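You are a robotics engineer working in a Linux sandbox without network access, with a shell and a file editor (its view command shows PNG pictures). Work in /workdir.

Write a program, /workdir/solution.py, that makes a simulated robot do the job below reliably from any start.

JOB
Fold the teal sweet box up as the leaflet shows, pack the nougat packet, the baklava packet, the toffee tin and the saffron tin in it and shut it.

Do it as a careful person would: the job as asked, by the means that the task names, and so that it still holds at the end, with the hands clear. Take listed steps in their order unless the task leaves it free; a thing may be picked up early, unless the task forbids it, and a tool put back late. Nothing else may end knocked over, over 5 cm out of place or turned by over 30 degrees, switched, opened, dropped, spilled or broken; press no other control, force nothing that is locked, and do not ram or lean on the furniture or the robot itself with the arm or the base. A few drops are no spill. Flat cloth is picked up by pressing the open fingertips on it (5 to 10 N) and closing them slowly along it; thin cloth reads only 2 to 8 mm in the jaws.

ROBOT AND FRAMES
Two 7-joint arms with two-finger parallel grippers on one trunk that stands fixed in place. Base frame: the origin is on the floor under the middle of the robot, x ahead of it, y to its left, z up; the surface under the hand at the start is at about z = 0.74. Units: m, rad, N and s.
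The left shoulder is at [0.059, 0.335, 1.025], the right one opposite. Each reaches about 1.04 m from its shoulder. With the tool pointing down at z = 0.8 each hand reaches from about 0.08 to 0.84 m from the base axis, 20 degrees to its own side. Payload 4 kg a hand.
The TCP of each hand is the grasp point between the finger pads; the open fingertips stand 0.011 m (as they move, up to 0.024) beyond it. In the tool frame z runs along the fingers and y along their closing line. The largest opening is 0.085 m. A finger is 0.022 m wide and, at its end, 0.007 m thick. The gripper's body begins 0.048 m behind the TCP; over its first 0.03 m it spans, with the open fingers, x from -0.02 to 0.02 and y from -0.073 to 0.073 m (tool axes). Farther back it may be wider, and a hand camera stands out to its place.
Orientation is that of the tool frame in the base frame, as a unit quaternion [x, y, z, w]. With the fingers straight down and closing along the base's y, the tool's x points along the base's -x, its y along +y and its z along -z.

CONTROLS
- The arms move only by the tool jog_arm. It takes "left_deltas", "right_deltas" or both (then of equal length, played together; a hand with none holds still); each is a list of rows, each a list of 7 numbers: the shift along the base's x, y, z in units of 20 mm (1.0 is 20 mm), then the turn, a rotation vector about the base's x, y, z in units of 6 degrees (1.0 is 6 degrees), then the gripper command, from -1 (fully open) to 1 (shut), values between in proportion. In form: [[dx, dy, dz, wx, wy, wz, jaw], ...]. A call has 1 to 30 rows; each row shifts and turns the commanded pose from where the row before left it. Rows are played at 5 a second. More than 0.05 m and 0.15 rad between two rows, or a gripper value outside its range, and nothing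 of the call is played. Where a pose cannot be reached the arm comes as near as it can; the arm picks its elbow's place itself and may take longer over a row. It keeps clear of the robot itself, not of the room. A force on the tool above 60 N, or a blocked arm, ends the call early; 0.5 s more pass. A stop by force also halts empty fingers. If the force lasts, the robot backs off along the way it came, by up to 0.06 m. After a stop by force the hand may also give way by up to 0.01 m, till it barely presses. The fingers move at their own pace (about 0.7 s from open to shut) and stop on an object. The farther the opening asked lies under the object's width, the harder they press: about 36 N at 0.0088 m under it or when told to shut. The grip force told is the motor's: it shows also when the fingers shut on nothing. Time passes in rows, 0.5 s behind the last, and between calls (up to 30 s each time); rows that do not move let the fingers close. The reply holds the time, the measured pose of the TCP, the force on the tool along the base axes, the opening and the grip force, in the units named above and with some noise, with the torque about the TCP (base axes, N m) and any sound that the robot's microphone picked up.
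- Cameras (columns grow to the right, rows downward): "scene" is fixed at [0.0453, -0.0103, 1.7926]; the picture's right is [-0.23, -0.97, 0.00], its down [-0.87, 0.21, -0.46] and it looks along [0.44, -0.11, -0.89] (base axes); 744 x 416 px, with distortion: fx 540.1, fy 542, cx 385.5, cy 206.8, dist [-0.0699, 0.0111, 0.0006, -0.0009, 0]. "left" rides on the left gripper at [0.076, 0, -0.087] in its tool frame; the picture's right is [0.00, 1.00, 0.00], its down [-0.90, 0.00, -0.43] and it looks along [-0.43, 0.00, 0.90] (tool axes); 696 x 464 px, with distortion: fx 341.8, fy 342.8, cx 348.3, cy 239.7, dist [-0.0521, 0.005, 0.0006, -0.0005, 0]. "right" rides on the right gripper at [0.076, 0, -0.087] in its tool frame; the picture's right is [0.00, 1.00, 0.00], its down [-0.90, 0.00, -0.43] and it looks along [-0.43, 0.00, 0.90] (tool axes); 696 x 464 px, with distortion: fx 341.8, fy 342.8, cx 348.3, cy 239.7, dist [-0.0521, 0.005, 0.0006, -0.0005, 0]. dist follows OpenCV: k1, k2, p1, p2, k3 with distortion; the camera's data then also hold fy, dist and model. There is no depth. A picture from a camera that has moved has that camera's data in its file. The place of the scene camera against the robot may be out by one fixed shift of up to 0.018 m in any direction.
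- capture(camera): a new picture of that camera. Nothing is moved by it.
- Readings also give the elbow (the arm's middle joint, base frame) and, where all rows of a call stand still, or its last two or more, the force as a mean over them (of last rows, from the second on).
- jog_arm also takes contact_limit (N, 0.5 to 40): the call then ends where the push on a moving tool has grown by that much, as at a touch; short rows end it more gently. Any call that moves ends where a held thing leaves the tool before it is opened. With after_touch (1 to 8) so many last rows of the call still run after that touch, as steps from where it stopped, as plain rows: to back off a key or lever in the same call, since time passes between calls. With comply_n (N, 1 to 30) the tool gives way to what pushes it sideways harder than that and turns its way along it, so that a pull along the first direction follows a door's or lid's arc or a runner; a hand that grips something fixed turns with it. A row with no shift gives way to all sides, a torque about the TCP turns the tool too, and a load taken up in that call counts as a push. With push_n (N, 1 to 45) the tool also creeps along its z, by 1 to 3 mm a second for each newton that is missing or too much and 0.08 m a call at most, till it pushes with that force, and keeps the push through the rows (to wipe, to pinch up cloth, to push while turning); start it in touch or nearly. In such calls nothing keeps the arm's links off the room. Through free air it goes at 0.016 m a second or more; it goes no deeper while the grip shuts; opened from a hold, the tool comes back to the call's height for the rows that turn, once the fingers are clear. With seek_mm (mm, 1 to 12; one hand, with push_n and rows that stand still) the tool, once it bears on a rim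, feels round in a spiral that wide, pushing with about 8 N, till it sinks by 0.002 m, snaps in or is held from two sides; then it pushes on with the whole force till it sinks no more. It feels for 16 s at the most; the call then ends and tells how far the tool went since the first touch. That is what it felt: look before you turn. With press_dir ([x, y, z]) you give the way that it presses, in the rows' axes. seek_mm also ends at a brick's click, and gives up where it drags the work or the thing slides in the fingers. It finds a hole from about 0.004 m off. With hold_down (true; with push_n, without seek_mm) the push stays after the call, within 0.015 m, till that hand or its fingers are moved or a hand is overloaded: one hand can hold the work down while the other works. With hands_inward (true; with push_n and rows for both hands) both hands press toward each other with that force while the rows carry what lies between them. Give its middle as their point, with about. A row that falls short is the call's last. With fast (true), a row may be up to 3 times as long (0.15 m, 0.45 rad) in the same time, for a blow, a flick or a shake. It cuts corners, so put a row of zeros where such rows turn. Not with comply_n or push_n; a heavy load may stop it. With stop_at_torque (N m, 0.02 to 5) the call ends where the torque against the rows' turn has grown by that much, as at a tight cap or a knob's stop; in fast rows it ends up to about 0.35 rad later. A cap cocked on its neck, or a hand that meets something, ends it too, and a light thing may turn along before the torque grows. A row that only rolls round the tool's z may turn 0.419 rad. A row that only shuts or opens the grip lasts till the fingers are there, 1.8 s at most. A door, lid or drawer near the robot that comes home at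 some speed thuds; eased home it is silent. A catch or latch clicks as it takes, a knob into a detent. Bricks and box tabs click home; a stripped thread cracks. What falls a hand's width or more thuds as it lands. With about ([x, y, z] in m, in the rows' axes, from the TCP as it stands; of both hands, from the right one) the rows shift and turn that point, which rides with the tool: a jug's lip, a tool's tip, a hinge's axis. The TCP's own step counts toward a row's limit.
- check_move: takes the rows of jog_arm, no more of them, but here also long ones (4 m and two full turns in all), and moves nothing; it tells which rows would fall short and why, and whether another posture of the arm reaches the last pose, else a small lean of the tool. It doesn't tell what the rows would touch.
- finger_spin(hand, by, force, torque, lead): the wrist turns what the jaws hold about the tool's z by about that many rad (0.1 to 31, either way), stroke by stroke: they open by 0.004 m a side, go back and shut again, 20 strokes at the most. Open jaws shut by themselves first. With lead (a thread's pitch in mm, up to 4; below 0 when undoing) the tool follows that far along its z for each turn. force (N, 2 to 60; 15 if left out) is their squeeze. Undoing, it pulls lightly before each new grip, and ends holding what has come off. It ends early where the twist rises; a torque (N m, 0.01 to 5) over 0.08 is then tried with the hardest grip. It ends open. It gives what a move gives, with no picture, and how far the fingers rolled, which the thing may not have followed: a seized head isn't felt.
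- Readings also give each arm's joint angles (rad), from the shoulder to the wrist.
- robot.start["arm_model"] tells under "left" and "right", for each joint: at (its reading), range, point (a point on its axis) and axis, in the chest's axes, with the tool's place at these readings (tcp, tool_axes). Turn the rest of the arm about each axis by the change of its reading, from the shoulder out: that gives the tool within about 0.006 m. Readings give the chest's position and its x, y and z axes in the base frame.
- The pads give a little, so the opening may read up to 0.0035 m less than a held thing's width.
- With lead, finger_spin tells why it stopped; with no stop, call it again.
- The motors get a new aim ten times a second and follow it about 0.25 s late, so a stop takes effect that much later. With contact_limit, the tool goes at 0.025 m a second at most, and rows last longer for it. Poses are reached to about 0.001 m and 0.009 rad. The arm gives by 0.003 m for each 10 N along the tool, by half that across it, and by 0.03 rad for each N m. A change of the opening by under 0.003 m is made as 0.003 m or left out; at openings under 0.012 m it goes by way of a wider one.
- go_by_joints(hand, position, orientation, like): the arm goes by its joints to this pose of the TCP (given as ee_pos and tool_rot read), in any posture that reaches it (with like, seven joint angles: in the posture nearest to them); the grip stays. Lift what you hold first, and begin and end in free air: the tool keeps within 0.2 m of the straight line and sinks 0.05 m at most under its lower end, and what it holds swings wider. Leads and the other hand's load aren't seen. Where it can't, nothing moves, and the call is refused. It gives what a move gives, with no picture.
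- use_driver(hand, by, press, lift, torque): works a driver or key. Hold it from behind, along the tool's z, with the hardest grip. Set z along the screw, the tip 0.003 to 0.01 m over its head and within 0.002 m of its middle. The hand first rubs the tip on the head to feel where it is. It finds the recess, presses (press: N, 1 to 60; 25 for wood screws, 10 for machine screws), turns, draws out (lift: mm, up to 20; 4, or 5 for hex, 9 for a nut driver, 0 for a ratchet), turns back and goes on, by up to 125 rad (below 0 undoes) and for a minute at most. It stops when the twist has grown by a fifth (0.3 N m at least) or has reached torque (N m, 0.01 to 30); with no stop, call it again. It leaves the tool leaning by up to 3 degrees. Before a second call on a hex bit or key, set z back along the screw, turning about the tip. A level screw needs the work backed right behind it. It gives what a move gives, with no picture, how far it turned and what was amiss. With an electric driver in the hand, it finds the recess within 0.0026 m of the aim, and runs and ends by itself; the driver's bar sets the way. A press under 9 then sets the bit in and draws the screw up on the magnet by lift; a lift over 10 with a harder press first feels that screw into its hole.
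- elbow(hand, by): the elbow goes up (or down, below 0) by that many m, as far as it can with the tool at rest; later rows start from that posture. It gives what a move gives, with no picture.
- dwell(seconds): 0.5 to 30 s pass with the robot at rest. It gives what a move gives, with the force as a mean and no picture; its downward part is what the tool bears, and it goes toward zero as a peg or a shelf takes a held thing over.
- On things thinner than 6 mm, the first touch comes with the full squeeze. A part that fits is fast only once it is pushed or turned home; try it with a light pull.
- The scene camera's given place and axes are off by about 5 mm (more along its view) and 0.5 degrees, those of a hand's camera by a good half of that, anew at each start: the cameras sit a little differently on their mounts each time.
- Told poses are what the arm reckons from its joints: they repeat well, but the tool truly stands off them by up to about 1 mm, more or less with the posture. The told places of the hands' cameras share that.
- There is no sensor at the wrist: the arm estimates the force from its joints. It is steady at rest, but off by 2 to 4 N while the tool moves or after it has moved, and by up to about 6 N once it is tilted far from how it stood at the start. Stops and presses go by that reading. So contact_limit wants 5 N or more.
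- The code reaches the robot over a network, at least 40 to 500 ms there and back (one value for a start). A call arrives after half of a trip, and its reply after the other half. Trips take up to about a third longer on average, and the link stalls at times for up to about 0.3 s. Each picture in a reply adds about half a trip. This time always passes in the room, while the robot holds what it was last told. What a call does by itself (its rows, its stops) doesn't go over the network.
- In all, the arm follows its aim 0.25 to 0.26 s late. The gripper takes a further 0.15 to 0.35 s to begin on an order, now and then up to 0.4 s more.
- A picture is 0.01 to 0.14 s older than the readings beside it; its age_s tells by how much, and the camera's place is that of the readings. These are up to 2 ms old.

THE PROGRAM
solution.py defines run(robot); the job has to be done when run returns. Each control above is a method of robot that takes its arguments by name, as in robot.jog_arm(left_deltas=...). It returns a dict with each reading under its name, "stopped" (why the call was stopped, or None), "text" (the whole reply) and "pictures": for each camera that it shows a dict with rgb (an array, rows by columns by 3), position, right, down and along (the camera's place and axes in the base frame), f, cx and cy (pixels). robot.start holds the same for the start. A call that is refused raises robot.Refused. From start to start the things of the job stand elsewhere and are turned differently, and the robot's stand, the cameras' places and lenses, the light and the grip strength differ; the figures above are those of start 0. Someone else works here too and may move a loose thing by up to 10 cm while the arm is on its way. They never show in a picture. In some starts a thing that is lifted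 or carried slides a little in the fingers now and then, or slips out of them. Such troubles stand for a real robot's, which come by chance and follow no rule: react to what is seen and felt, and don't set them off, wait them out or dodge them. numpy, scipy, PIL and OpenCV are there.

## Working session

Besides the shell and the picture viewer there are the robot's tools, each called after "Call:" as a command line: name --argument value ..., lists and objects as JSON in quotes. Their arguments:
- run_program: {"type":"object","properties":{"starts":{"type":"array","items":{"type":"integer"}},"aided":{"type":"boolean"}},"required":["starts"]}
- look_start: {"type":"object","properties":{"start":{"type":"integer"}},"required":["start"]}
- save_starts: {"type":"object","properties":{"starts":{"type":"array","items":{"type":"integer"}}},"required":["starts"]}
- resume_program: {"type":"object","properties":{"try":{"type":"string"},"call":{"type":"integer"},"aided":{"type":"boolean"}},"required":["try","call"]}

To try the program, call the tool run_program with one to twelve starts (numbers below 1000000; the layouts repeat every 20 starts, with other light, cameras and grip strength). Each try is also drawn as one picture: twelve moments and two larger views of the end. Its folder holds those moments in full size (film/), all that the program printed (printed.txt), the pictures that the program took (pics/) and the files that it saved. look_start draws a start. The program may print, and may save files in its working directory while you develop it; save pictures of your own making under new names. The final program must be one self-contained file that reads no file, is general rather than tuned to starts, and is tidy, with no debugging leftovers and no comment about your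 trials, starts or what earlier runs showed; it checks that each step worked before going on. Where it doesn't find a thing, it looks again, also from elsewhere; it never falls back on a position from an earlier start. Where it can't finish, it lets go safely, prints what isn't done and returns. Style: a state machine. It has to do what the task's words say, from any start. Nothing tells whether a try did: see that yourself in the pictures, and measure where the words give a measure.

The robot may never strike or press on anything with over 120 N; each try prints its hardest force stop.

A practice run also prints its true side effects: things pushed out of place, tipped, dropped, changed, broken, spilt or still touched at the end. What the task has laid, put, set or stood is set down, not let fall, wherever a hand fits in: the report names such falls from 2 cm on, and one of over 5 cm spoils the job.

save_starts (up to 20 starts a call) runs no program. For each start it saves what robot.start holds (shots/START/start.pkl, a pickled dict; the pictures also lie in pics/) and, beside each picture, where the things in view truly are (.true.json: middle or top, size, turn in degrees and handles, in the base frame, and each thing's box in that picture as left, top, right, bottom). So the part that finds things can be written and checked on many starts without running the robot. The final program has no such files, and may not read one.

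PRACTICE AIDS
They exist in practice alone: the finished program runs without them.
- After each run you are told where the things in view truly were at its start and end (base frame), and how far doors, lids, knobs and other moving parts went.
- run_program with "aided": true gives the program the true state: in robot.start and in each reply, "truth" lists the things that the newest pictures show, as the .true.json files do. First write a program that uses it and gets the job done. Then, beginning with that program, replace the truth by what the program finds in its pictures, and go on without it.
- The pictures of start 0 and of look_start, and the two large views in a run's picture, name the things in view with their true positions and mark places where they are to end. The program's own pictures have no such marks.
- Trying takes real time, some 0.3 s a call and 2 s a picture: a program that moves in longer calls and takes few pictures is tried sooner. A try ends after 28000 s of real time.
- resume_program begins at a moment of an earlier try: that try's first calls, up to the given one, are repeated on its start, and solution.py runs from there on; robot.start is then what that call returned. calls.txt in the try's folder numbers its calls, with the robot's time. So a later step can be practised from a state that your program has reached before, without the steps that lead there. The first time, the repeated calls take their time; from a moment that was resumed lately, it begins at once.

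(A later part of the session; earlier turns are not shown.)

View /workdir/tmp/m0.png

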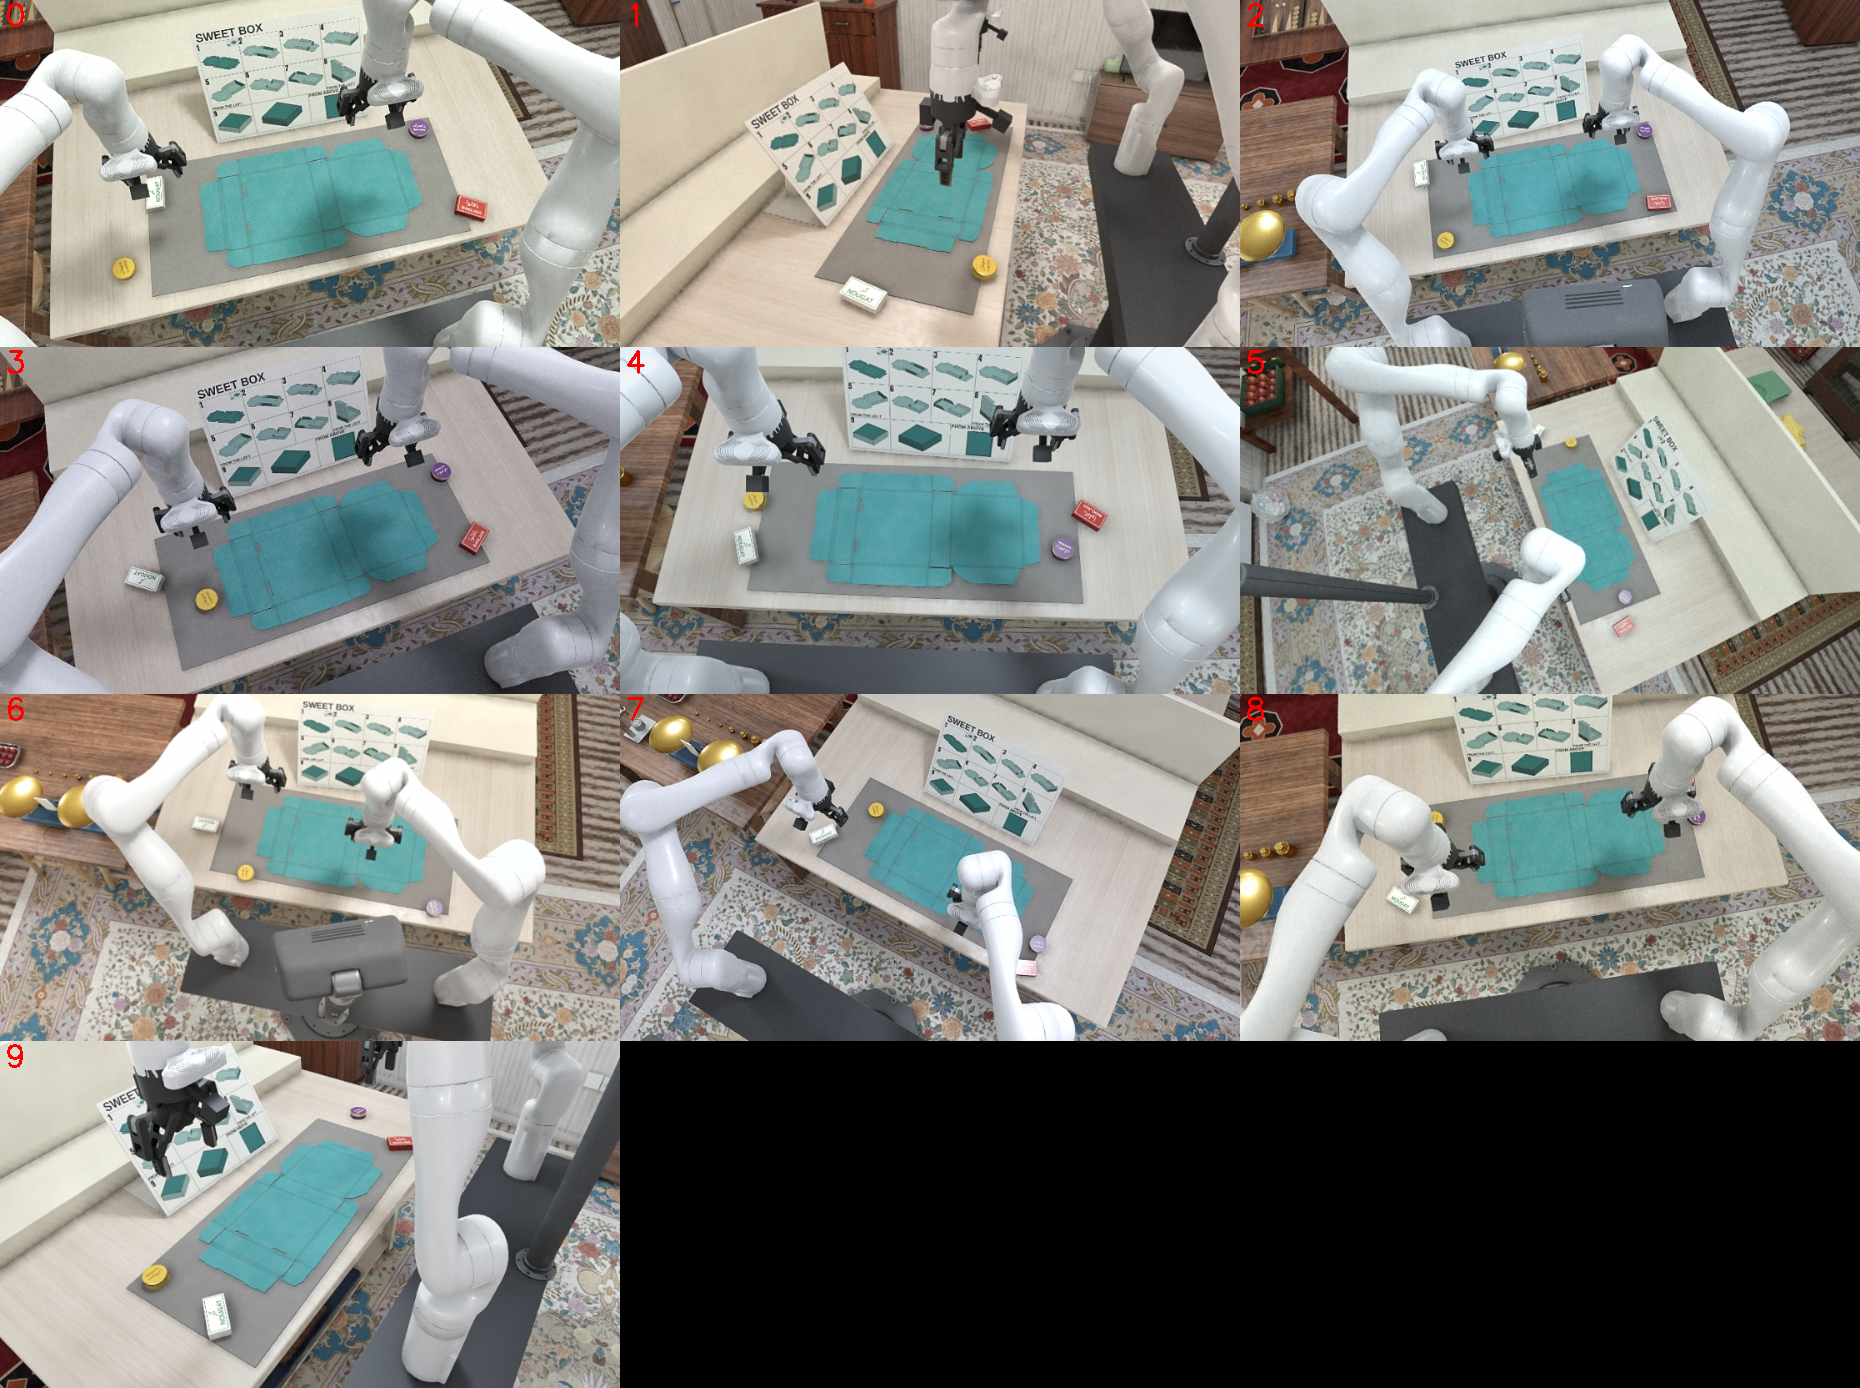

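View /workdir/tmp/m1.png

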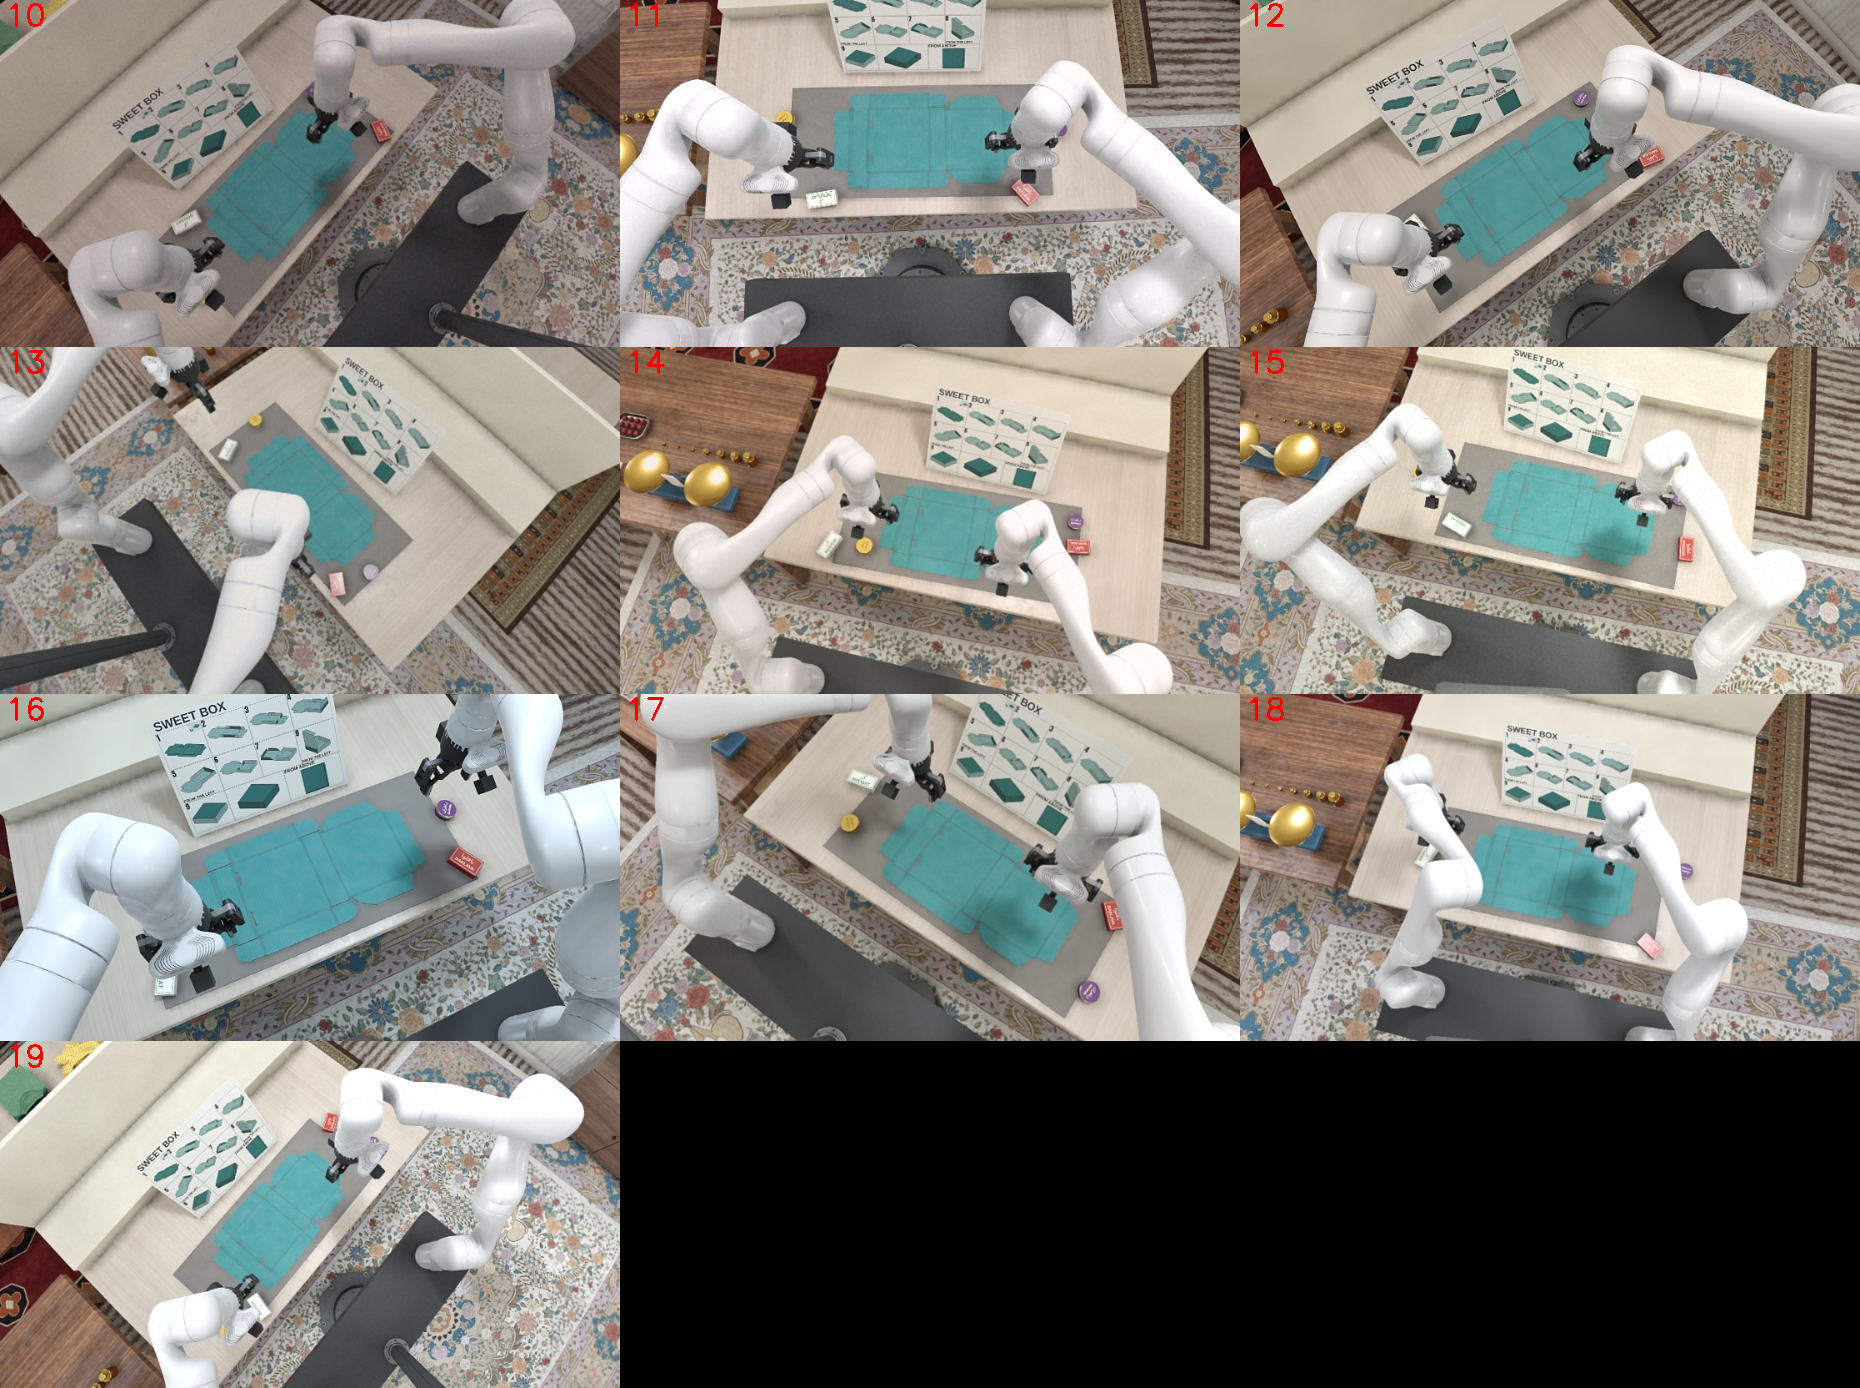

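View /workdir/tmp/a.png

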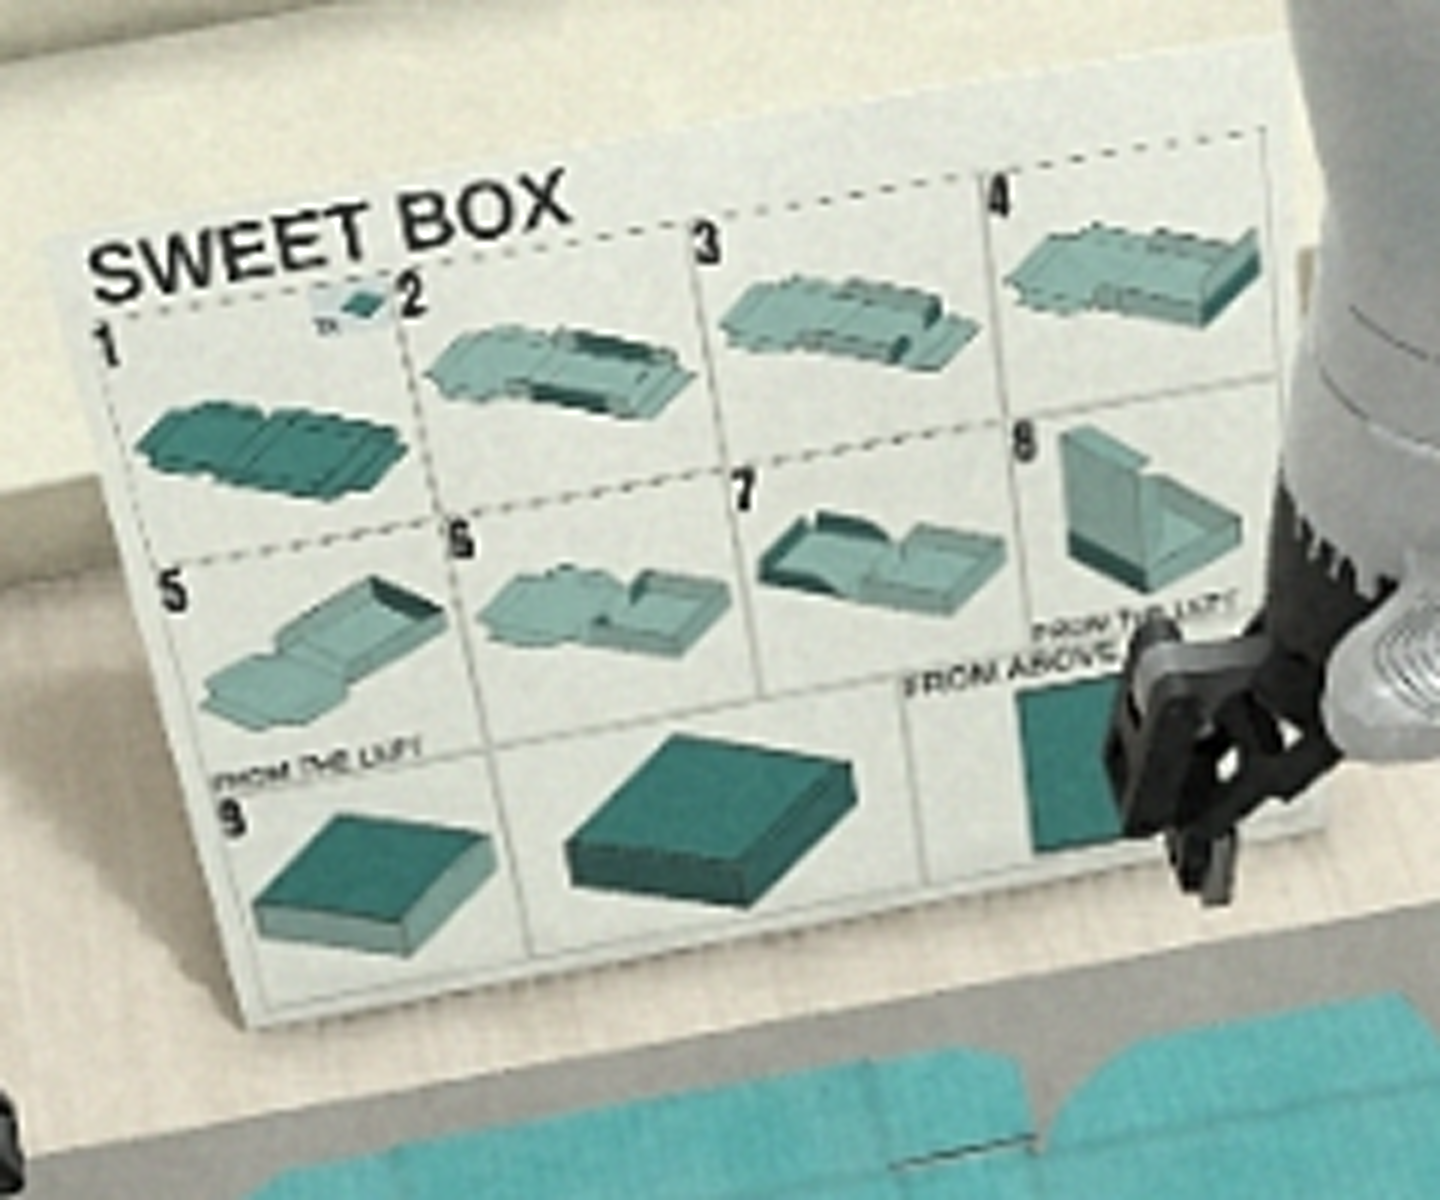

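```bash
cd /workdir; python3 -c "
import json,glob
for i in range(20):
    th={}
    for c in ['scene','left','right']:
        for t in json.load(open(f'shots/{i}/pics/000_{c}.true.json'))['things']:
            th[t['name']]=t
    b=th['teal sweet box']
    print(i,b['centre'],b['size'],b['yaw'],b['foot_top_z'], th['teal sweet box inside']['size'], len(th))
    for n in ['nougat packet','baklava packet','toffee tin','saffron tin']:
        if n in th: print('     ',n,th[n]['centre'],th[n]['size'],th[n]['yaw'],th[n]['tilt'],th[n]['foot_top_z'])
    print('    other',[k for k in th if not k.startswith('teal') and k not in ['nougat packet','baklava packet','toffee tin','saffron tin']])
"
```

```text
0 [0.493, -0.027, 0.745] [0.193, 0.183, 0.003] 178.0 [0.744, 0.747] [0.166, 0.146] 16
      nougat packet [0.588, 0.276, 0.754] [0.085, 0.042, 0.02] -2.0 0 [0.744, 0.764]
      baklava packet [0.361, -0.489, 0.753] [0.075, 0.046, 0.02] -121.0 4 [0.74, 0.766]
      toffee tin [0.412, 0.365, 0.749] [0.052, 0.052, 0.019] 15.0 0 [0.74, 0.759]
      saffron tin [0.612, -0.437, 0.753] [0.052, 0.052, 0.019] -107.0 0 [0.744, 0.763]
    other []
1 [0.609, -0.049, 0.745] [0.193, 0.183, 0.003] 179.0 [0.744, 0.747] [0.166, 0.146] 16
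      nougat packet [0.66, 0.301, 0.752] [0.085, 0.042, 0.02] 169.0 5 [0.74, 0.765]
      baklava packet [0.556, -0.463, 0.754] [0.075, 0.046, 0.02] 33.0 0 [0.744, 0.764]
      toffee tin [0.442, 0.175, 0.754] [0.052, 0.052, 0.019] -81.0 10 [0.739, 0.768]
      saffron tin [0.735, -0.407, 0.753] [0.052, 0.052, 0.019] 77.0 0 [0.744, 0.763]
    other []
2 [0.506, 0.046, 0.745] [0.193, 0.183, 0.003] -179.0 [0.744, 0.747] [0.166, 0.146] 16
      nougat packet [0.618, 0.392, 0.752] [0.085, 0.042, 0.02] 2.0 7 [0.74, 0.765]
      baklava packet [0.38, -0.351, 0.754] [0.075, 0.046, 0.02] 83.0 0 [0.744, 0.764]
      toffee tin [0.375, 0.328, 0.753] [0.052, 0.052, 0.019] -130.0 0 [0.744, 0.763]
      saffron tin [0.642, -0.374, 0.753] [0.052, 0.052, 0.019] 72.0 0 [0.744, 0.763]
    other []
3 [0.461, 0.033, 0.745] [0.193, 0.183, 0.003] 180.0 [0.744, 0.747] [0.166, 0.146] 16
      nougat packet [0.528, 0.401, 0.752] [0.085, 0.042, 0.02] 55.0 3 [0.74, 0.764]
      baklava packet [0.358, -0.403, 0.754] [0.075, 0.046, 0.02] -55.0 0 [0.744, 0.764]
      toffee tin [0.428, 0.268, 0.753] [0.052, 0.052, 0.019] 12.0 0 [0.744, 0.763]
      saffron tin [0.56, -0.407, 0.753] [0.052, 0.052, 0.019] 102.0 0 [0.744, 0.763]
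    other []
4 [0.447, 0.043, 0.745] [0.193, 0.183, 0.003] 180.0 [0.744, 0.747] [0.166, 0.146] 16
      nougat packet [0.382, 0.391, 0.753] [0.085, 0.042, 0.02] -159.0 4 [0.74, 0.765]
      baklava packet [0.491, -0.435, 0.752] [0.075, 0.046, 0.02] 58.0 3 [0.74, 0.765]
      toffee tin [0.503, 0.393, 0.752] [0.052, 0.052, 0.019] -148.0 5 [0.739, 0.764]
      saffron tin [0.401, -0.362, 0.753] [0.052, 0.052, 0.019] 63.0 0 [0.744, 0.763]
    other []
5 [0.649, 0.129, 0.745] [0.193, 0.183, 0.003] 177.0 [0.744, 0.747] [0.166, 0.146] 16
      nougat packet [0.604, 0.545, 0.75] [0.085, 0.042, 0.02] 36.0 0 [0.74, 0.76]
      baklava packet [0.61, -0.377, 0.75] [0.075, 0.046, 0.02] 9.0 0 [0.74, 0.76]
      toffee tin [0.731, 0.431, 0.753] [0.052, 0.052, 0.019] 42.0 0 [0.744, 0.763]
      saffron tin [0.658, -0.282, 0.753] [0.052, 0.052, 0.019] -64.0 0 [0.744, 0.763]
    other ['grey work mat']
6 [0.462, 0.139, 0.745] [0.193, 0.183, 0.003] 179.0 [0.744, 0.747] [0.166, 0.146] 16
      nougat packet [0.449, 0.523, 0.75] [0.085, 0.042, 0.02] 88.0 0 [0.74, 0.76]
      baklava packet [0.594, -0.228, 0.754] [0.075, 0.046, 0.02] -132.0 0 [0.744, 0.764]
      toffee tin [0.306, 0.348, 0.753] [0.052, 0.052, 0.019] -168.0 0 [0.744, 0.763]
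      saffron tin [0.296, -0.258, 0.753] [0.052, 0.052, 0.019] -161.0 0 [0.744, 0.763]
    other ['grey work mat']
7 [0.656, 0.044, 0.745] [0.193, 0.183, 0.003] 179.0 [0.744, 0.747] [0.166, 0.146] 16
      nougat packet [0.564, 0.391, 0.753] [0.085, 0.042, 0.02] -37.0 4 [0.74, 0.766]
      baklava packet [0.486, -0.383, 0.754] [0.075, 0.046, 0.02] 114.0 0 [0.744, 0.764]
      toffee tin [0.724, 0.28, 0.753] [0.052, 0.052, 0.019] -132.0 0 [0.744, 0.763]
      saffron tin [0.571, -0.39, 0.753] [0.052, 0.052, 0.019] -74.0 0 [0.744, 0.763]
    other ['grey work mat']
8 [0.565, -0.034, 0.745] [0.193, 0.183, 0.003] -180.0 [0.744, 0.747] [0.166, 0.146] 16
      nougat packet [0.458, 0.372, 0.75] [0.085, 0.042, 0.02] -128.0 0 [0.74, 0.76]
      baklava packet [0.681, -0.492, 0.753] [0.075, 0.046, 0.02] -10.0 6 [0.74, 0.766]
      toffee tin [0.676, 0.264, 0.753] [0.052, 0.052, 0.019] -12.0 0 [0.744, 0.763]
      saffron tin [0.577, -0.496, 0.752] [0.052, 0.052, 0.019] 167.0 6 [0.739, 0.765]
    other ['grey work mat']
9 [0.493, 0.194, 0.745] [0.193, 0.183, 0.003] -177.0 [0.744, 0.747] [0.166, 0.146] 16
      nougat packet [0.433, 0.478, 0.754] [0.085, 0.042, 0.02] -38.0 0 [0.744, 0.764]
      baklava packet [0.39, -0.247, 0.754] [0.075, 0.046, 0.02] -143.0 0 [0.744, 0.764]
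      toffee tin [0.608, 0.481, 0.753] [0.052, 0.052, 0.019] 85.0 0 [0.744, 0.763]
      saffron tin [0.585, -0.336, 0.749] [0.052, 0.052, 0.019] -106.0 0 [0.74, 0.759]
    other ['grey work mat']
10 [0.586, 0.065, 0.745] [0.193, 0.183, 0.003] 180.0 [0.744, 0.747] [0.166, 0.146] 16
      nougat packet [0.724, 0.293, 0.754] [0.085, 0.042, 0.02] 70.0 0 [0.744, 0.764]
      baklava packet [0.45, -0.348, 0.754] [0.075, 0.046, 0.02] -30.0 0 [0.744, 0.764]
      toffee tin [0.534, 0.409, 0.752] [0.052, 0.052, 0.019] -78.0 6 [0.739, 0.765]
      saffron tin [0.719, -0.307, 0.753] [0.052, 0.052, 0.019] -47.0 0 [0.744, 0.763]
    other ['grey work mat']
11 [0.561, 0.018, 0.745] [0.193, 0.183, 0.003] 179.0 [0.744, 0.747] [0.166, 0.146] 16
      nougat packet [0.39, 0.239, 0.754] [0.085, 0.042, 0.02] 97.0 8 [0.74, 0.767]
      baklava packet [0.397, -0.344, 0.754] [0.075, 0.046, 0.02] -140.0 0 [0.744, 0.764]
      toffee tin [0.631, 0.359, 0.752] [0.052, 0.052, 0.019] 131.0 7 [0.739, 0.766]
      saffron tin [0.579, -0.454, 0.752] [0.052, 0.052, 0.019] 153.0 5 [0.739, 0.764]
    other ['grey work mat']
12 [0.604, -0.018, 0.745] [0.193, 0.183, 0.003] 179.0 [0.744, 0.747] [0.166, 0.146] 16
      nougat packet [0.676, 0.24, 0.754] [0.085, 0.042, 0.02] -173.0 0 [0.744, 0.764]
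      baklava packet [0.442, -0.459, 0.754] [0.075, 0.046, 0.02] 76.0 0 [0.744, 0.764]
      toffee tin [0.686, 0.327, 0.752] [0.052, 0.052, 0.019] 65.0 6 [0.739, 0.765]
      saffron tin [0.727, -0.403, 0.753] [0.052, 0.052, 0.019] -64.0 0 [0.744, 0.763]
    other []
13 [0.633, 0.126, 0.745] [0.193, 0.183, 0.003] -180.0 [0.744, 0.747] [0.166, 0.146] 16
      nougat packet [0.52, 0.397, 0.754] [0.085, 0.042, 0.02] 27.0 0 [0.744, 0.764]
      baklava packet [0.497, -0.254, 0.754] [0.075, 0.046, 0.02] 56.0 0 [0.744, 0.764]
      toffee tin [0.681, 0.43, 0.753] [0.052, 0.052, 0.019] 101.0 0 [0.744, 0.763]
      saffron tin [0.61, -0.3, 0.753] [0.052, 0.052, 0.019] 15.0 0 [0.744, 0.763]
    other []
14 [0.601, 0.048, 0.745] [0.193, 0.183, 0.003] -178.0 [0.744, 0.747] [0.166, 0.146] 16
      nougat packet [0.472, 0.392, 0.753] [0.085, 0.042, 0.02] -20.0 4 [0.74, 0.765]
      baklava packet [0.64, -0.394, 0.754] [0.075, 0.046, 0.02] 100.0 0 [0.744, 0.764]
      toffee tin [0.493, 0.28, 0.753] [0.052, 0.052, 0.019] 1.0 0 [0.744, 0.763]
      saffron tin [0.724, -0.375, 0.753] [0.052, 0.052, 0.019] -86.0 0 [0.744, 0.763]
    other []
15 [0.534, 0.099, 0.745] [0.193, 0.183, 0.003] 179.0 [0.744, 0.747] [0.166, 0.146] 16
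      nougat packet [0.413, 0.364, 0.754] [0.085, 0.042, 0.02] 73.0 0 [0.744, 0.764]
      baklava packet [0.492, -0.365, 0.753] [0.075, 0.046, 0.02] -175.0 6 [0.74, 0.765]
      toffee tin [0.563, 0.536, 0.749] [0.052, 0.052, 0.019] -66.0 0 [0.74, 0.759]
      saffron tin [0.659, -0.321, 0.753] [0.052, 0.052, 0.019] 0.0 0 [0.744, 0.763]
    other []
16 [0.589, 0.002, 0.745] [0.193, 0.183, 0.003] 179.0 [0.744, 0.747] [0.166, 0.146] 16
      nougat packet [0.492, 0.309, 0.754] [0.085, 0.042, 0.02] 160.0 0 [0.744, 0.764]
      baklava packet [0.457, -0.431, 0.754] [0.075, 0.046, 0.02] -151.0 0 [0.744, 0.764]
      toffee tin [0.592, 0.265, 0.753] [0.052, 0.052, 0.019] -175.0 0 [0.744, 0.763]
      saffron tin [0.604, -0.462, 0.752] [0.052, 0.052, 0.019] -41.0 6 [0.739, 0.765]
    other []
17 [0.498, -0.003, 0.745] [0.193, 0.183, 0.003] 177.0 [0.744, 0.747] [0.166, 0.146] 16
      nougat packet [0.568, 0.36, 0.752] [0.085, 0.042, 0.02] -80.0 3 [0.74, 0.765]
      baklava packet [0.602, -0.432, 0.754] [0.075, 0.046, 0.02] -140.0 0 [0.744, 0.764]
      toffee tin [0.436, 0.307, 0.753] [0.052, 0.052, 0.019] 52.0 0 [0.744, 0.763]
      saffron tin [0.394, -0.463, 0.752] [0.052, 0.052, 0.019] 168.0 6 [0.739, 0.765]
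    other []
18 [0.506, 0.13, 0.745] [0.193, 0.183, 0.003] -179.0 [0.744, 0.747] [0.166, 0.146] 16
      nougat packet [0.478, 0.475, 0.753] [0.085, 0.042, 0.02] 166.0 5 [0.74, 0.765]
      baklava packet [0.348, -0.307, 0.754] [0.075, 0.046, 0.02] 57.0 0 [0.744, 0.764]
      toffee tin [0.415, 0.368, 0.753] [0.052, 0.052, 0.019] 25.0 0 [0.744, 0.763]
      saffron tin [0.62, -0.382, 0.749] [0.052, 0.052, 0.019] 81.0 0 [0.74, 0.759]
    other []
19 [0.559, -0.014, 0.745] [0.193, 0.183, 0.003] -179.0 [0.744, 0.747] [0.166, 0.146] 16
      nougat packet [0.409, 0.192, 0.754] [0.085, 0.042, 0.02] 167.0 0 [0.744, 0.764]
      baklava packet [0.658, -0.493, 0.752] [0.075, 0.046, 0.02] -65.0 3 [0.74, 0.765]
      toffee tin [0.439, 0.324, 0.752] [0.052, 0.052, 0.019] 132.0 7 [0.739, 0.766]
      saffron tin [0.482, -0.533, 0.749] [0.052, 0.052, 0.019] -57.0 0 [0.74, 0.759]
    other []
```

```bash
cd /workdir; python3 -c "
import json,glob,numpy as np
from collections import defaultdict
D=defaultdict(list)
for i in range(20):
    th={}
    for c in ['scene','left','right']:
        for t in json.load(open(f'shots/{i}/pics/000_{c}.true.json'))['things']:
            th[t['name']]=t
    b=th['teal sweet box']
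    a=np.radians(b['yaw']-180); R=np.array([[np.cos(a),-np.sin(a),0],[np.sin(a),np.cos(a),0],[0,0,1]])
    c=np.array(b['centre'])
    for n,t in th.items():
        if 'pivot' in t:
            D[n].append(np.r_[R.T@(np.array(t['centre'])-c),R.T@(np.array(t['pivot'])-c),R.T@np.array(t['axis']),R.T@(np.array(t.get('handles',[c])[0])-c), t['now'], t['shut_open']])
np.set_printoptions(precision=4,suppress=True,linewidth=200)
for n,v in D.items():
    v=np.array(v);print(n,len(v));print('  ',v.mean(0));print('  ',v.std(0))
"
```

```text
teal sweet box inner wall 20
   [-0.0003  0.17    0.     -0.0002  0.1463  0.      1.0003  0.0031  0.     -0.0003  0.1858  0.      0.     90.      0.    ]
   [0.0008 0.0004 0.     0.0007 0.0005 0.     0.0003 0.0054 0.     0.0011 0.0004 0.     0.     0.     0.    ]
teal sweet box wall top 19
   [-0.0002  0.1431  0.     -0.0002  0.1397  0.      1.0003  0.0033  0.      0.      0.      0.      0.     90.      0.    ]
   [0.0007 0.0003 0.     0.0007 0.0005 0.     0.0003 0.0055 0.     0.     0.     0.     0.     0.     0.    ]
teal sweet box front wall 16
   [-0.0001  0.1158  0.     -0.0001  0.0916  0.      1.0003  0.003   0.      0.      0.      0.      0.     90.      0.    ]
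   [0.0007 0.0004 0.     0.0007 0.0005 0.     0.0004 0.0057 0.     0.     0.     0.     0.     0.     0.    ]
teal sweet box left front ear 8
   [ 0.1203  0.1175  0.      0.121   0.0884  0.      1.0003  0.0028  0.      0.1104  0.1406  0.      0.     90.      0.    ]
   [0.0004 0.0006 0.     0.0004 0.0006 0.     0.0003 0.0058 0.     0.0006 0.0007 0.     0.     0.     0.    ]
teal sweet box right front ear 19
   [-0.1207  0.1172  0.     -0.1214  0.0879  0.      1.0003  0.0034  0.     -0.1165  0.1399  0.      0.     90.      0.    ]
   [0.0005 0.0005 0.     0.0006 0.0006 0.     0.0004 0.0054 0.     0.0009 0.0006 0.     0.     0.     0.    ]
teal sweet box lid 20
   [ 0.0005 -0.2262  0.      0.0004 -0.1397  0.     -1.0003 -0.0031  0.      0.      0.      0.      0.     90.      0.    ]
   [0.0011 0.0003 0.     0.0007 0.0005 0.     0.0003 0.0054 0.     0.     0.     0.     0.     0.     0.    ]
teal sweet box back wall 16
   [ 0.0001 -0.116   0.      0.0001 -0.0918  0.     -1.0002 -0.002   0.      0.      0.      0.      0.     90.      0.    ]
   [0.0005 0.0002 0.     0.0004 0.0004 0.     0.0003 0.0046 0.     0.     0.     0.     0.     0.     0.    ]
teal sweet box left lid wing 12
   [ 0.1109 -0.2293  0.      0.0924 -0.2261  0.      0.0027 -1.0001  0.      0.1244 -0.2402  0.      0.     90.      0.    ]
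   [0.001  0.0006 0.     0.0011 0.0006 0.     0.0052 0.0002 0.     0.0011 0.0008 0.     0.     0.     0.    ]
teal sweet box right lid wing 19
   [-0.1102 -0.2296  0.     -0.0915 -0.2265  0.     -0.0033  1.0003  0.     -0.1234 -0.2405  0.      0.     90.      0.    ]
   [0.001  0.0005 0.     0.0011 0.0004 0.     0.0055 0.0003 0.     0.001  0.0006 0.     0.     0.     0.    ]
teal sweet box lid flap 19
   [ 0.0007 -0.3321  0.      0.0005 -0.3127  0.     -1.0002 -0.003   0.      0.0008 -0.3447  0.      0.     90.      0.    ]
   [0.0015 0.0002 0.     0.0014 0.0005 0.     0.0003 0.0055 0.     0.0016 0.0005 0.     0.     0.     0.    ]
teal sweet box right side 8
   [-0.1208 -0.0003  0.     -0.0965 -0.0003  0.     -0.0037  1.0003  0.      0.      0.      0.      0.     90.      0.    ]
   [0.0004 0.0004 0.     0.0005 0.0006 0.     0.0056 0.0003 0.     0.     0.     0.     0.     0.     0.    ]
teal sweet box left side 2
   [ 0.121   0.0007  0.      0.097   0.0005  0.      0.0062 -1.0004  0.      0.      0.      0.      0.     90.      0.    ]
   [0.     0.0007 0.     0.     0.0005 0.     0.0062 0.0004 0.     0.     0.     0.     0.     0.     0.    ]
teal sweet box left back ear 3
   [ 0.1207 -0.1153  0.      0.1215 -0.0883  0.     -1.     -0.0025  0.      0.1111 -0.1357  0.      0.     90.      0.    ]
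   [0.0009 0.001  0.     0.0007 0.001  0.     0.     0.0035 0.     0.001  0.0004 0.     0.     0.     0.    ]
teal sweet box right back ear 12
   [-0.12   -0.1156  0.     -0.1209 -0.0885  0.     -1.0003 -0.0037  0.     -0.1156 -0.1361  0.      0.     90.      0.    ]
   [0.0006 0.0006 0.     0.0004 0.0006 0.     0.0004 0.005  0.     0.0007 0.0005 0.     0.     0.     0.    ]
```

```bash
cd /workdir; python3 -c "
import cv2, numpy as np
ims=[cv2.imread(f'shots/{i}/pics/000_{c}.png') for i in range(6) for c in ['right','left']]
print([im.shape for im in ims])
ims=[cv2.resize(im,(464,309)) for im in ims]
cv2.imwrite(f'tmp/m0.png',np.vstack([np.hstack(ims[r*4:r*4+4]) for r in range(3)]))
im=cv2.imread('shots/0/pics/000_right.png')
cv2.imwrite('tmp/a.png',cv2.resize(im,None,fx=2,fy=2,interpolation=cv2.INTER_CUBIC))
"
```

```text
[(464, 696, 3), (464, 696, 3), (464, 696, 3), (464, 696, 3), (464, 696, 3), (464, 696, 3), (464, 696, 3), (464, 696, 3), (464, 696, 3), (464, 696, 3), (464, 696, 3), (464, 696, 3)]
```

View /workdir/tmp/m0.png

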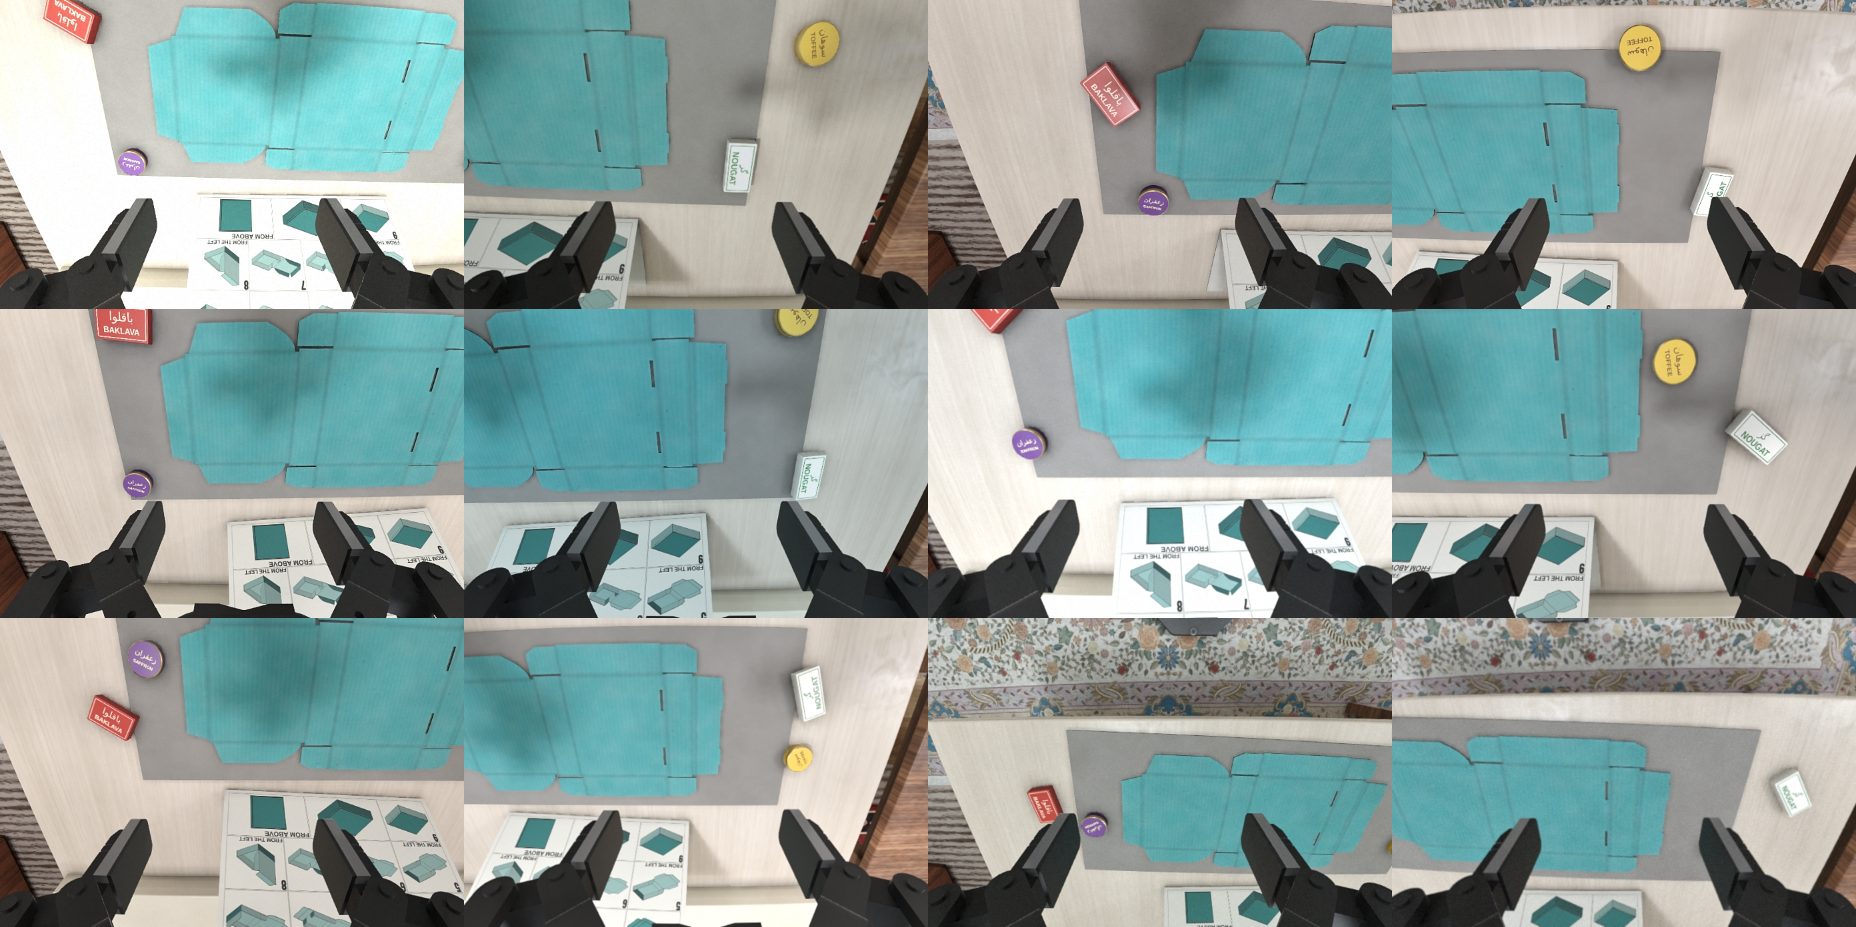

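View /workdir/tmp/a.png

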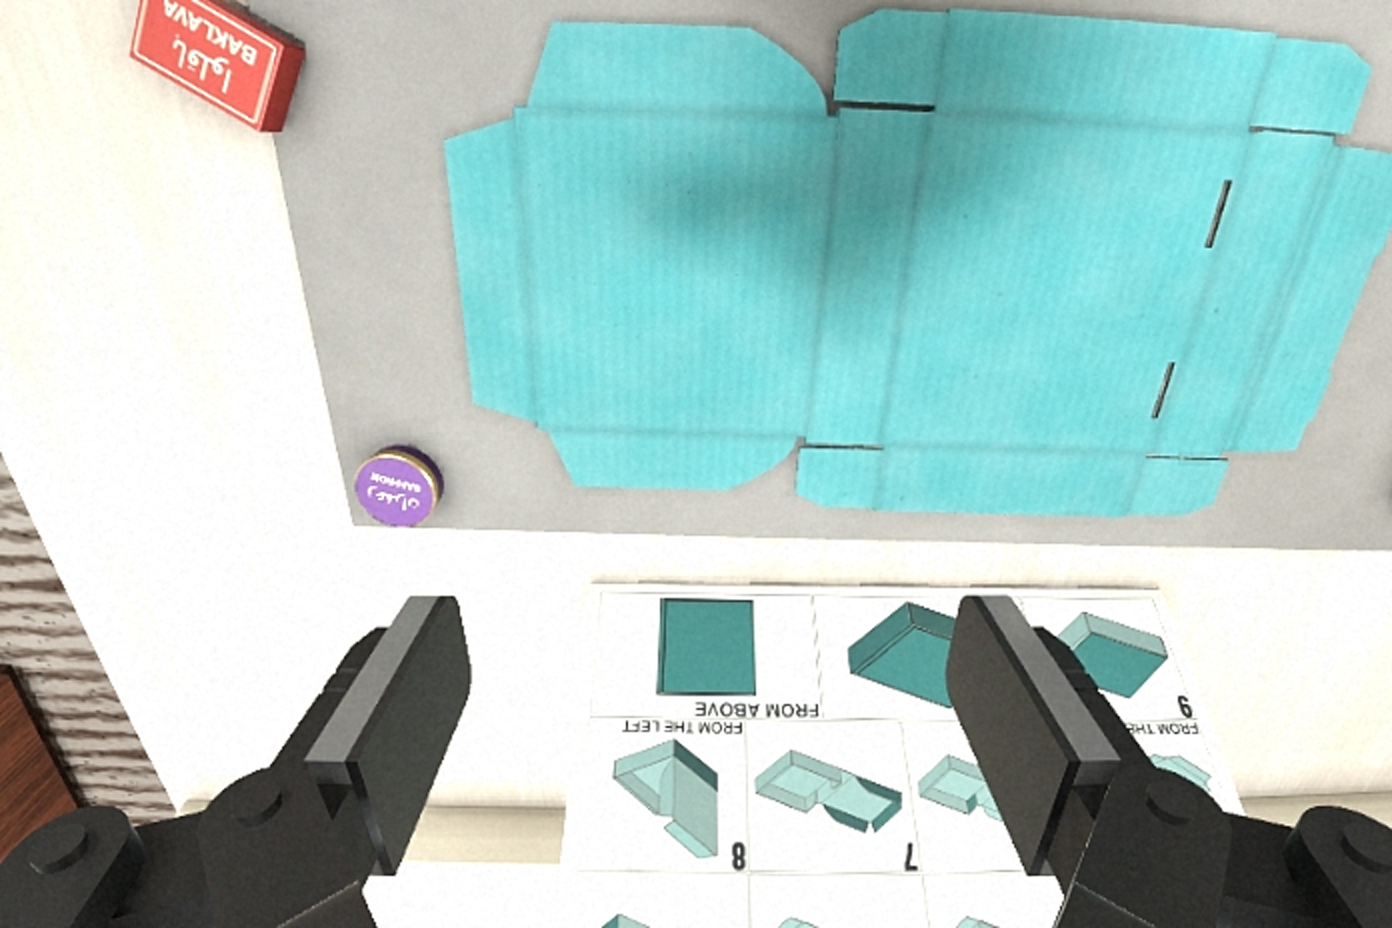

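```bash
mkdir -p /workdir/dev; cd /workdir/dev; cat > lib.py <<'EOF'
import time
import numpy as np
import cv2
from scipy.spatial.transform import Rotation as Rot
np.set_printoptions(precision=4, suppress=True, linewidth=200)
HANDS = ("left", "right")
def unit(v):
    v = np.asarray(v, float); return v / np.linalg.norm(v)
def rot(axis, deg):
    return Rot.from_rotvec(unit(axis) * np.radians(deg)).as_matrix()
X, Y, Z = np.eye(3)
DOWN = np.diag([-1.0, 1.0, -1.0])
def jaw_of(gap):
    return float(np.clip(1 - 2 * gap / 0.085, -1, 1))

class Arms:
    def __init__(self, robot):
        self.robot = robot
        self.take(robot.start)
        self.jaw = {h: (1.0 if robot.start[h + "_finger_gap"] < 0.003 else jaw_of(robot.start[h + "_finger_gap"])) for h in HANDS}
        self.truth = {}
        self.note(robot.start)
    def note(self, r):
        for t in r.get("truth", []) or []:
            self.truth[t["name"]] = t
    def take(self, r):
        self.last = r
    def pos(self, h): return np.array(self.last[h + "_ee_pos"])
    def ori(self, h): return Rot.from_quat(self.last[h + "_tool_rot"]).as_matrix()
    def force(self, h): return np.array(self.last[h + "_ft_force"])
    def gap(self, h): return self.last[h + "_finger_gap"]
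    def rows(self, h, way, step, turn):
        p, R, j = self.pos(h), self.ori(h), self.jaw[h]
        segs = []
        for w in way:
            q = p if w[0] is None else np.asarray(w[0], float)
            S = R if w[1] is None else w[1]
            if len(w) > 2 and w[2] is not None: j = w[2]
            d, rv = q - p, Rot.from_matrix(S @ R.T).as_rotvec()
            n = max(1, int(np.ceil(max(np.linalg.norm(d) / step, np.linalg.norm(rv) / turn) - 1e-6)))
            segs.append((d, rv, j, n)); p, R = q, S
        return segs
    def move(self, left=None, right=None, step=0.03, turn=0.12, **kw):
        ways = {h: w for h, w in (("left", left), ("right", right)) if w}
        segs = {h: self.rows(h, w, step, turn) for h, w in ways.items()}
        out = {h: [] for h in ways}
        for i in range(max(len(s) for s in segs.values())):
            n = max(s[i][3] for s in segs.values() if i < len(s))
            for h, s in segs.items():
                if i < len(s):
                    d, rv, j, _ = s[i]
                    out[h] += [list(d / n / 0.02) + list(np.degrees(rv) / n / 6) + [j]] * n
                else:
                    out[h] += [[0.0] * 6 + [s[-1][2]]] * n
        total = len(next(iter(out.values())))
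        for i in range(0, total, 30):
            r = self.robot.jog_arm(**{h + "_deltas": [[float(x) for x in row] for row in out[h][i:i + 30]] for h in out}, **kw)
            self.take(r); self.note(r)
            for h in out: self.jaw[h] = out[h][i:i + 30][-1][6]
            if r["stopped"]: break
        return r
    def go(self, h, p=None, R=None, jaw=None, **kw):
        return self.move(**{h: [(p, R, jaw)]}, **kw)
    def path(self, h, way, **kw):
        return self.move(**{h: way}, **kw)
    def cap(self, c):
        r = self.robot.capture(camera=c); self.note(r)
        return r["pictures"][c]
    def show(self, tag=""):
        r = self.last
        print(tag, "t", r.get("clock"), "stop", r.get("stopped"), *[f"| {h[0]} {self.pos(h)} F{self.force(h)} g{self.gap(h)}" for h in HANDS])
    def angles(self):
        return {k.replace("teal sweet box ", ""): v["now"] for k, v in self.truth.items() if "now" in v}
EOF
cat > mk.sh <<'EOF'
#!/bin/bash
cd /workdir/dev; cat lib.py "$@" > /workdir/solution.py
EOF
chmod +x mk.sh
cat > e1.py <<'EOF'

def run(robot):
    A = Arms(robot)
    print(robot.start.get("truth"))
    t=time.time()
    r = A.go("left", [0.50, 0.35, 1.0], DOWN)
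    print(time.time()-t, r.keys(), list(r["pictures"].keys())); print(r["text"])
    # leaflet
    R = rot(Y, -25) @ DOWN
    for y in (-0.12, 0.0):
        r = A.go("right", [0.70, y, 0.98], R); A.show()
        t=time.time()
        A.cap("right"); print(time.time()-t)
    r = A.go("right", [0.50, -0.25, 0.95], rot(Y, 25) @ DOWN); A.show()
    A.cap("right")
    r = A.go("right", [0.44, -0.25, 0.90], rot(Y, 25) @ DOWN); A.show()
    A.cap("right")
    r = A.go("right", [0.44, -0.05, 0.90], rot(Y, 25) @ DOWN); A.show()
    A.cap("right")
    r = A.go("right", [0.44, 0.1, 0.90], rot(Y, 25) @ DOWN); A.show()
    A.cap("right")
    A.go("right", [0.49, -0.03, 0.79], DOWN, 1); A.show()
    A.cap("right")
    r=A.go("right", [0.49, -0.03, 0.75], DOWN, 1, step=0.003, contact_limit=8); A.show(); print(r["text"])
    r=robot.dwell(seconds=1); A.take(r); A.show()
    r=robot.jog_arm(right_deltas=[[0,0,0,0,0,0,1]]*3); A.take(r); A.show()
    for i in range(4):
        r=robot.jog_arm(right_deltas=[[0,0,-0.05,0,0,0,1]]+[[0,0,0,0,0,0,1]]*3); A.take(r); A.show()
    for i in range(3):
        r=robot.jog_arm(right_deltas=[[0,0,0,0,0,0,1]]*3); A.take(r); A.show()
    A.cap("scene")
    A.go("left", [0.50, 0.25, 0.82], rot(X,-50)@DOWN); A.show()
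    A.cap("left")
    print(A.angles())
EOF
./mk.sh e1.py
```

```text
(no output)
```

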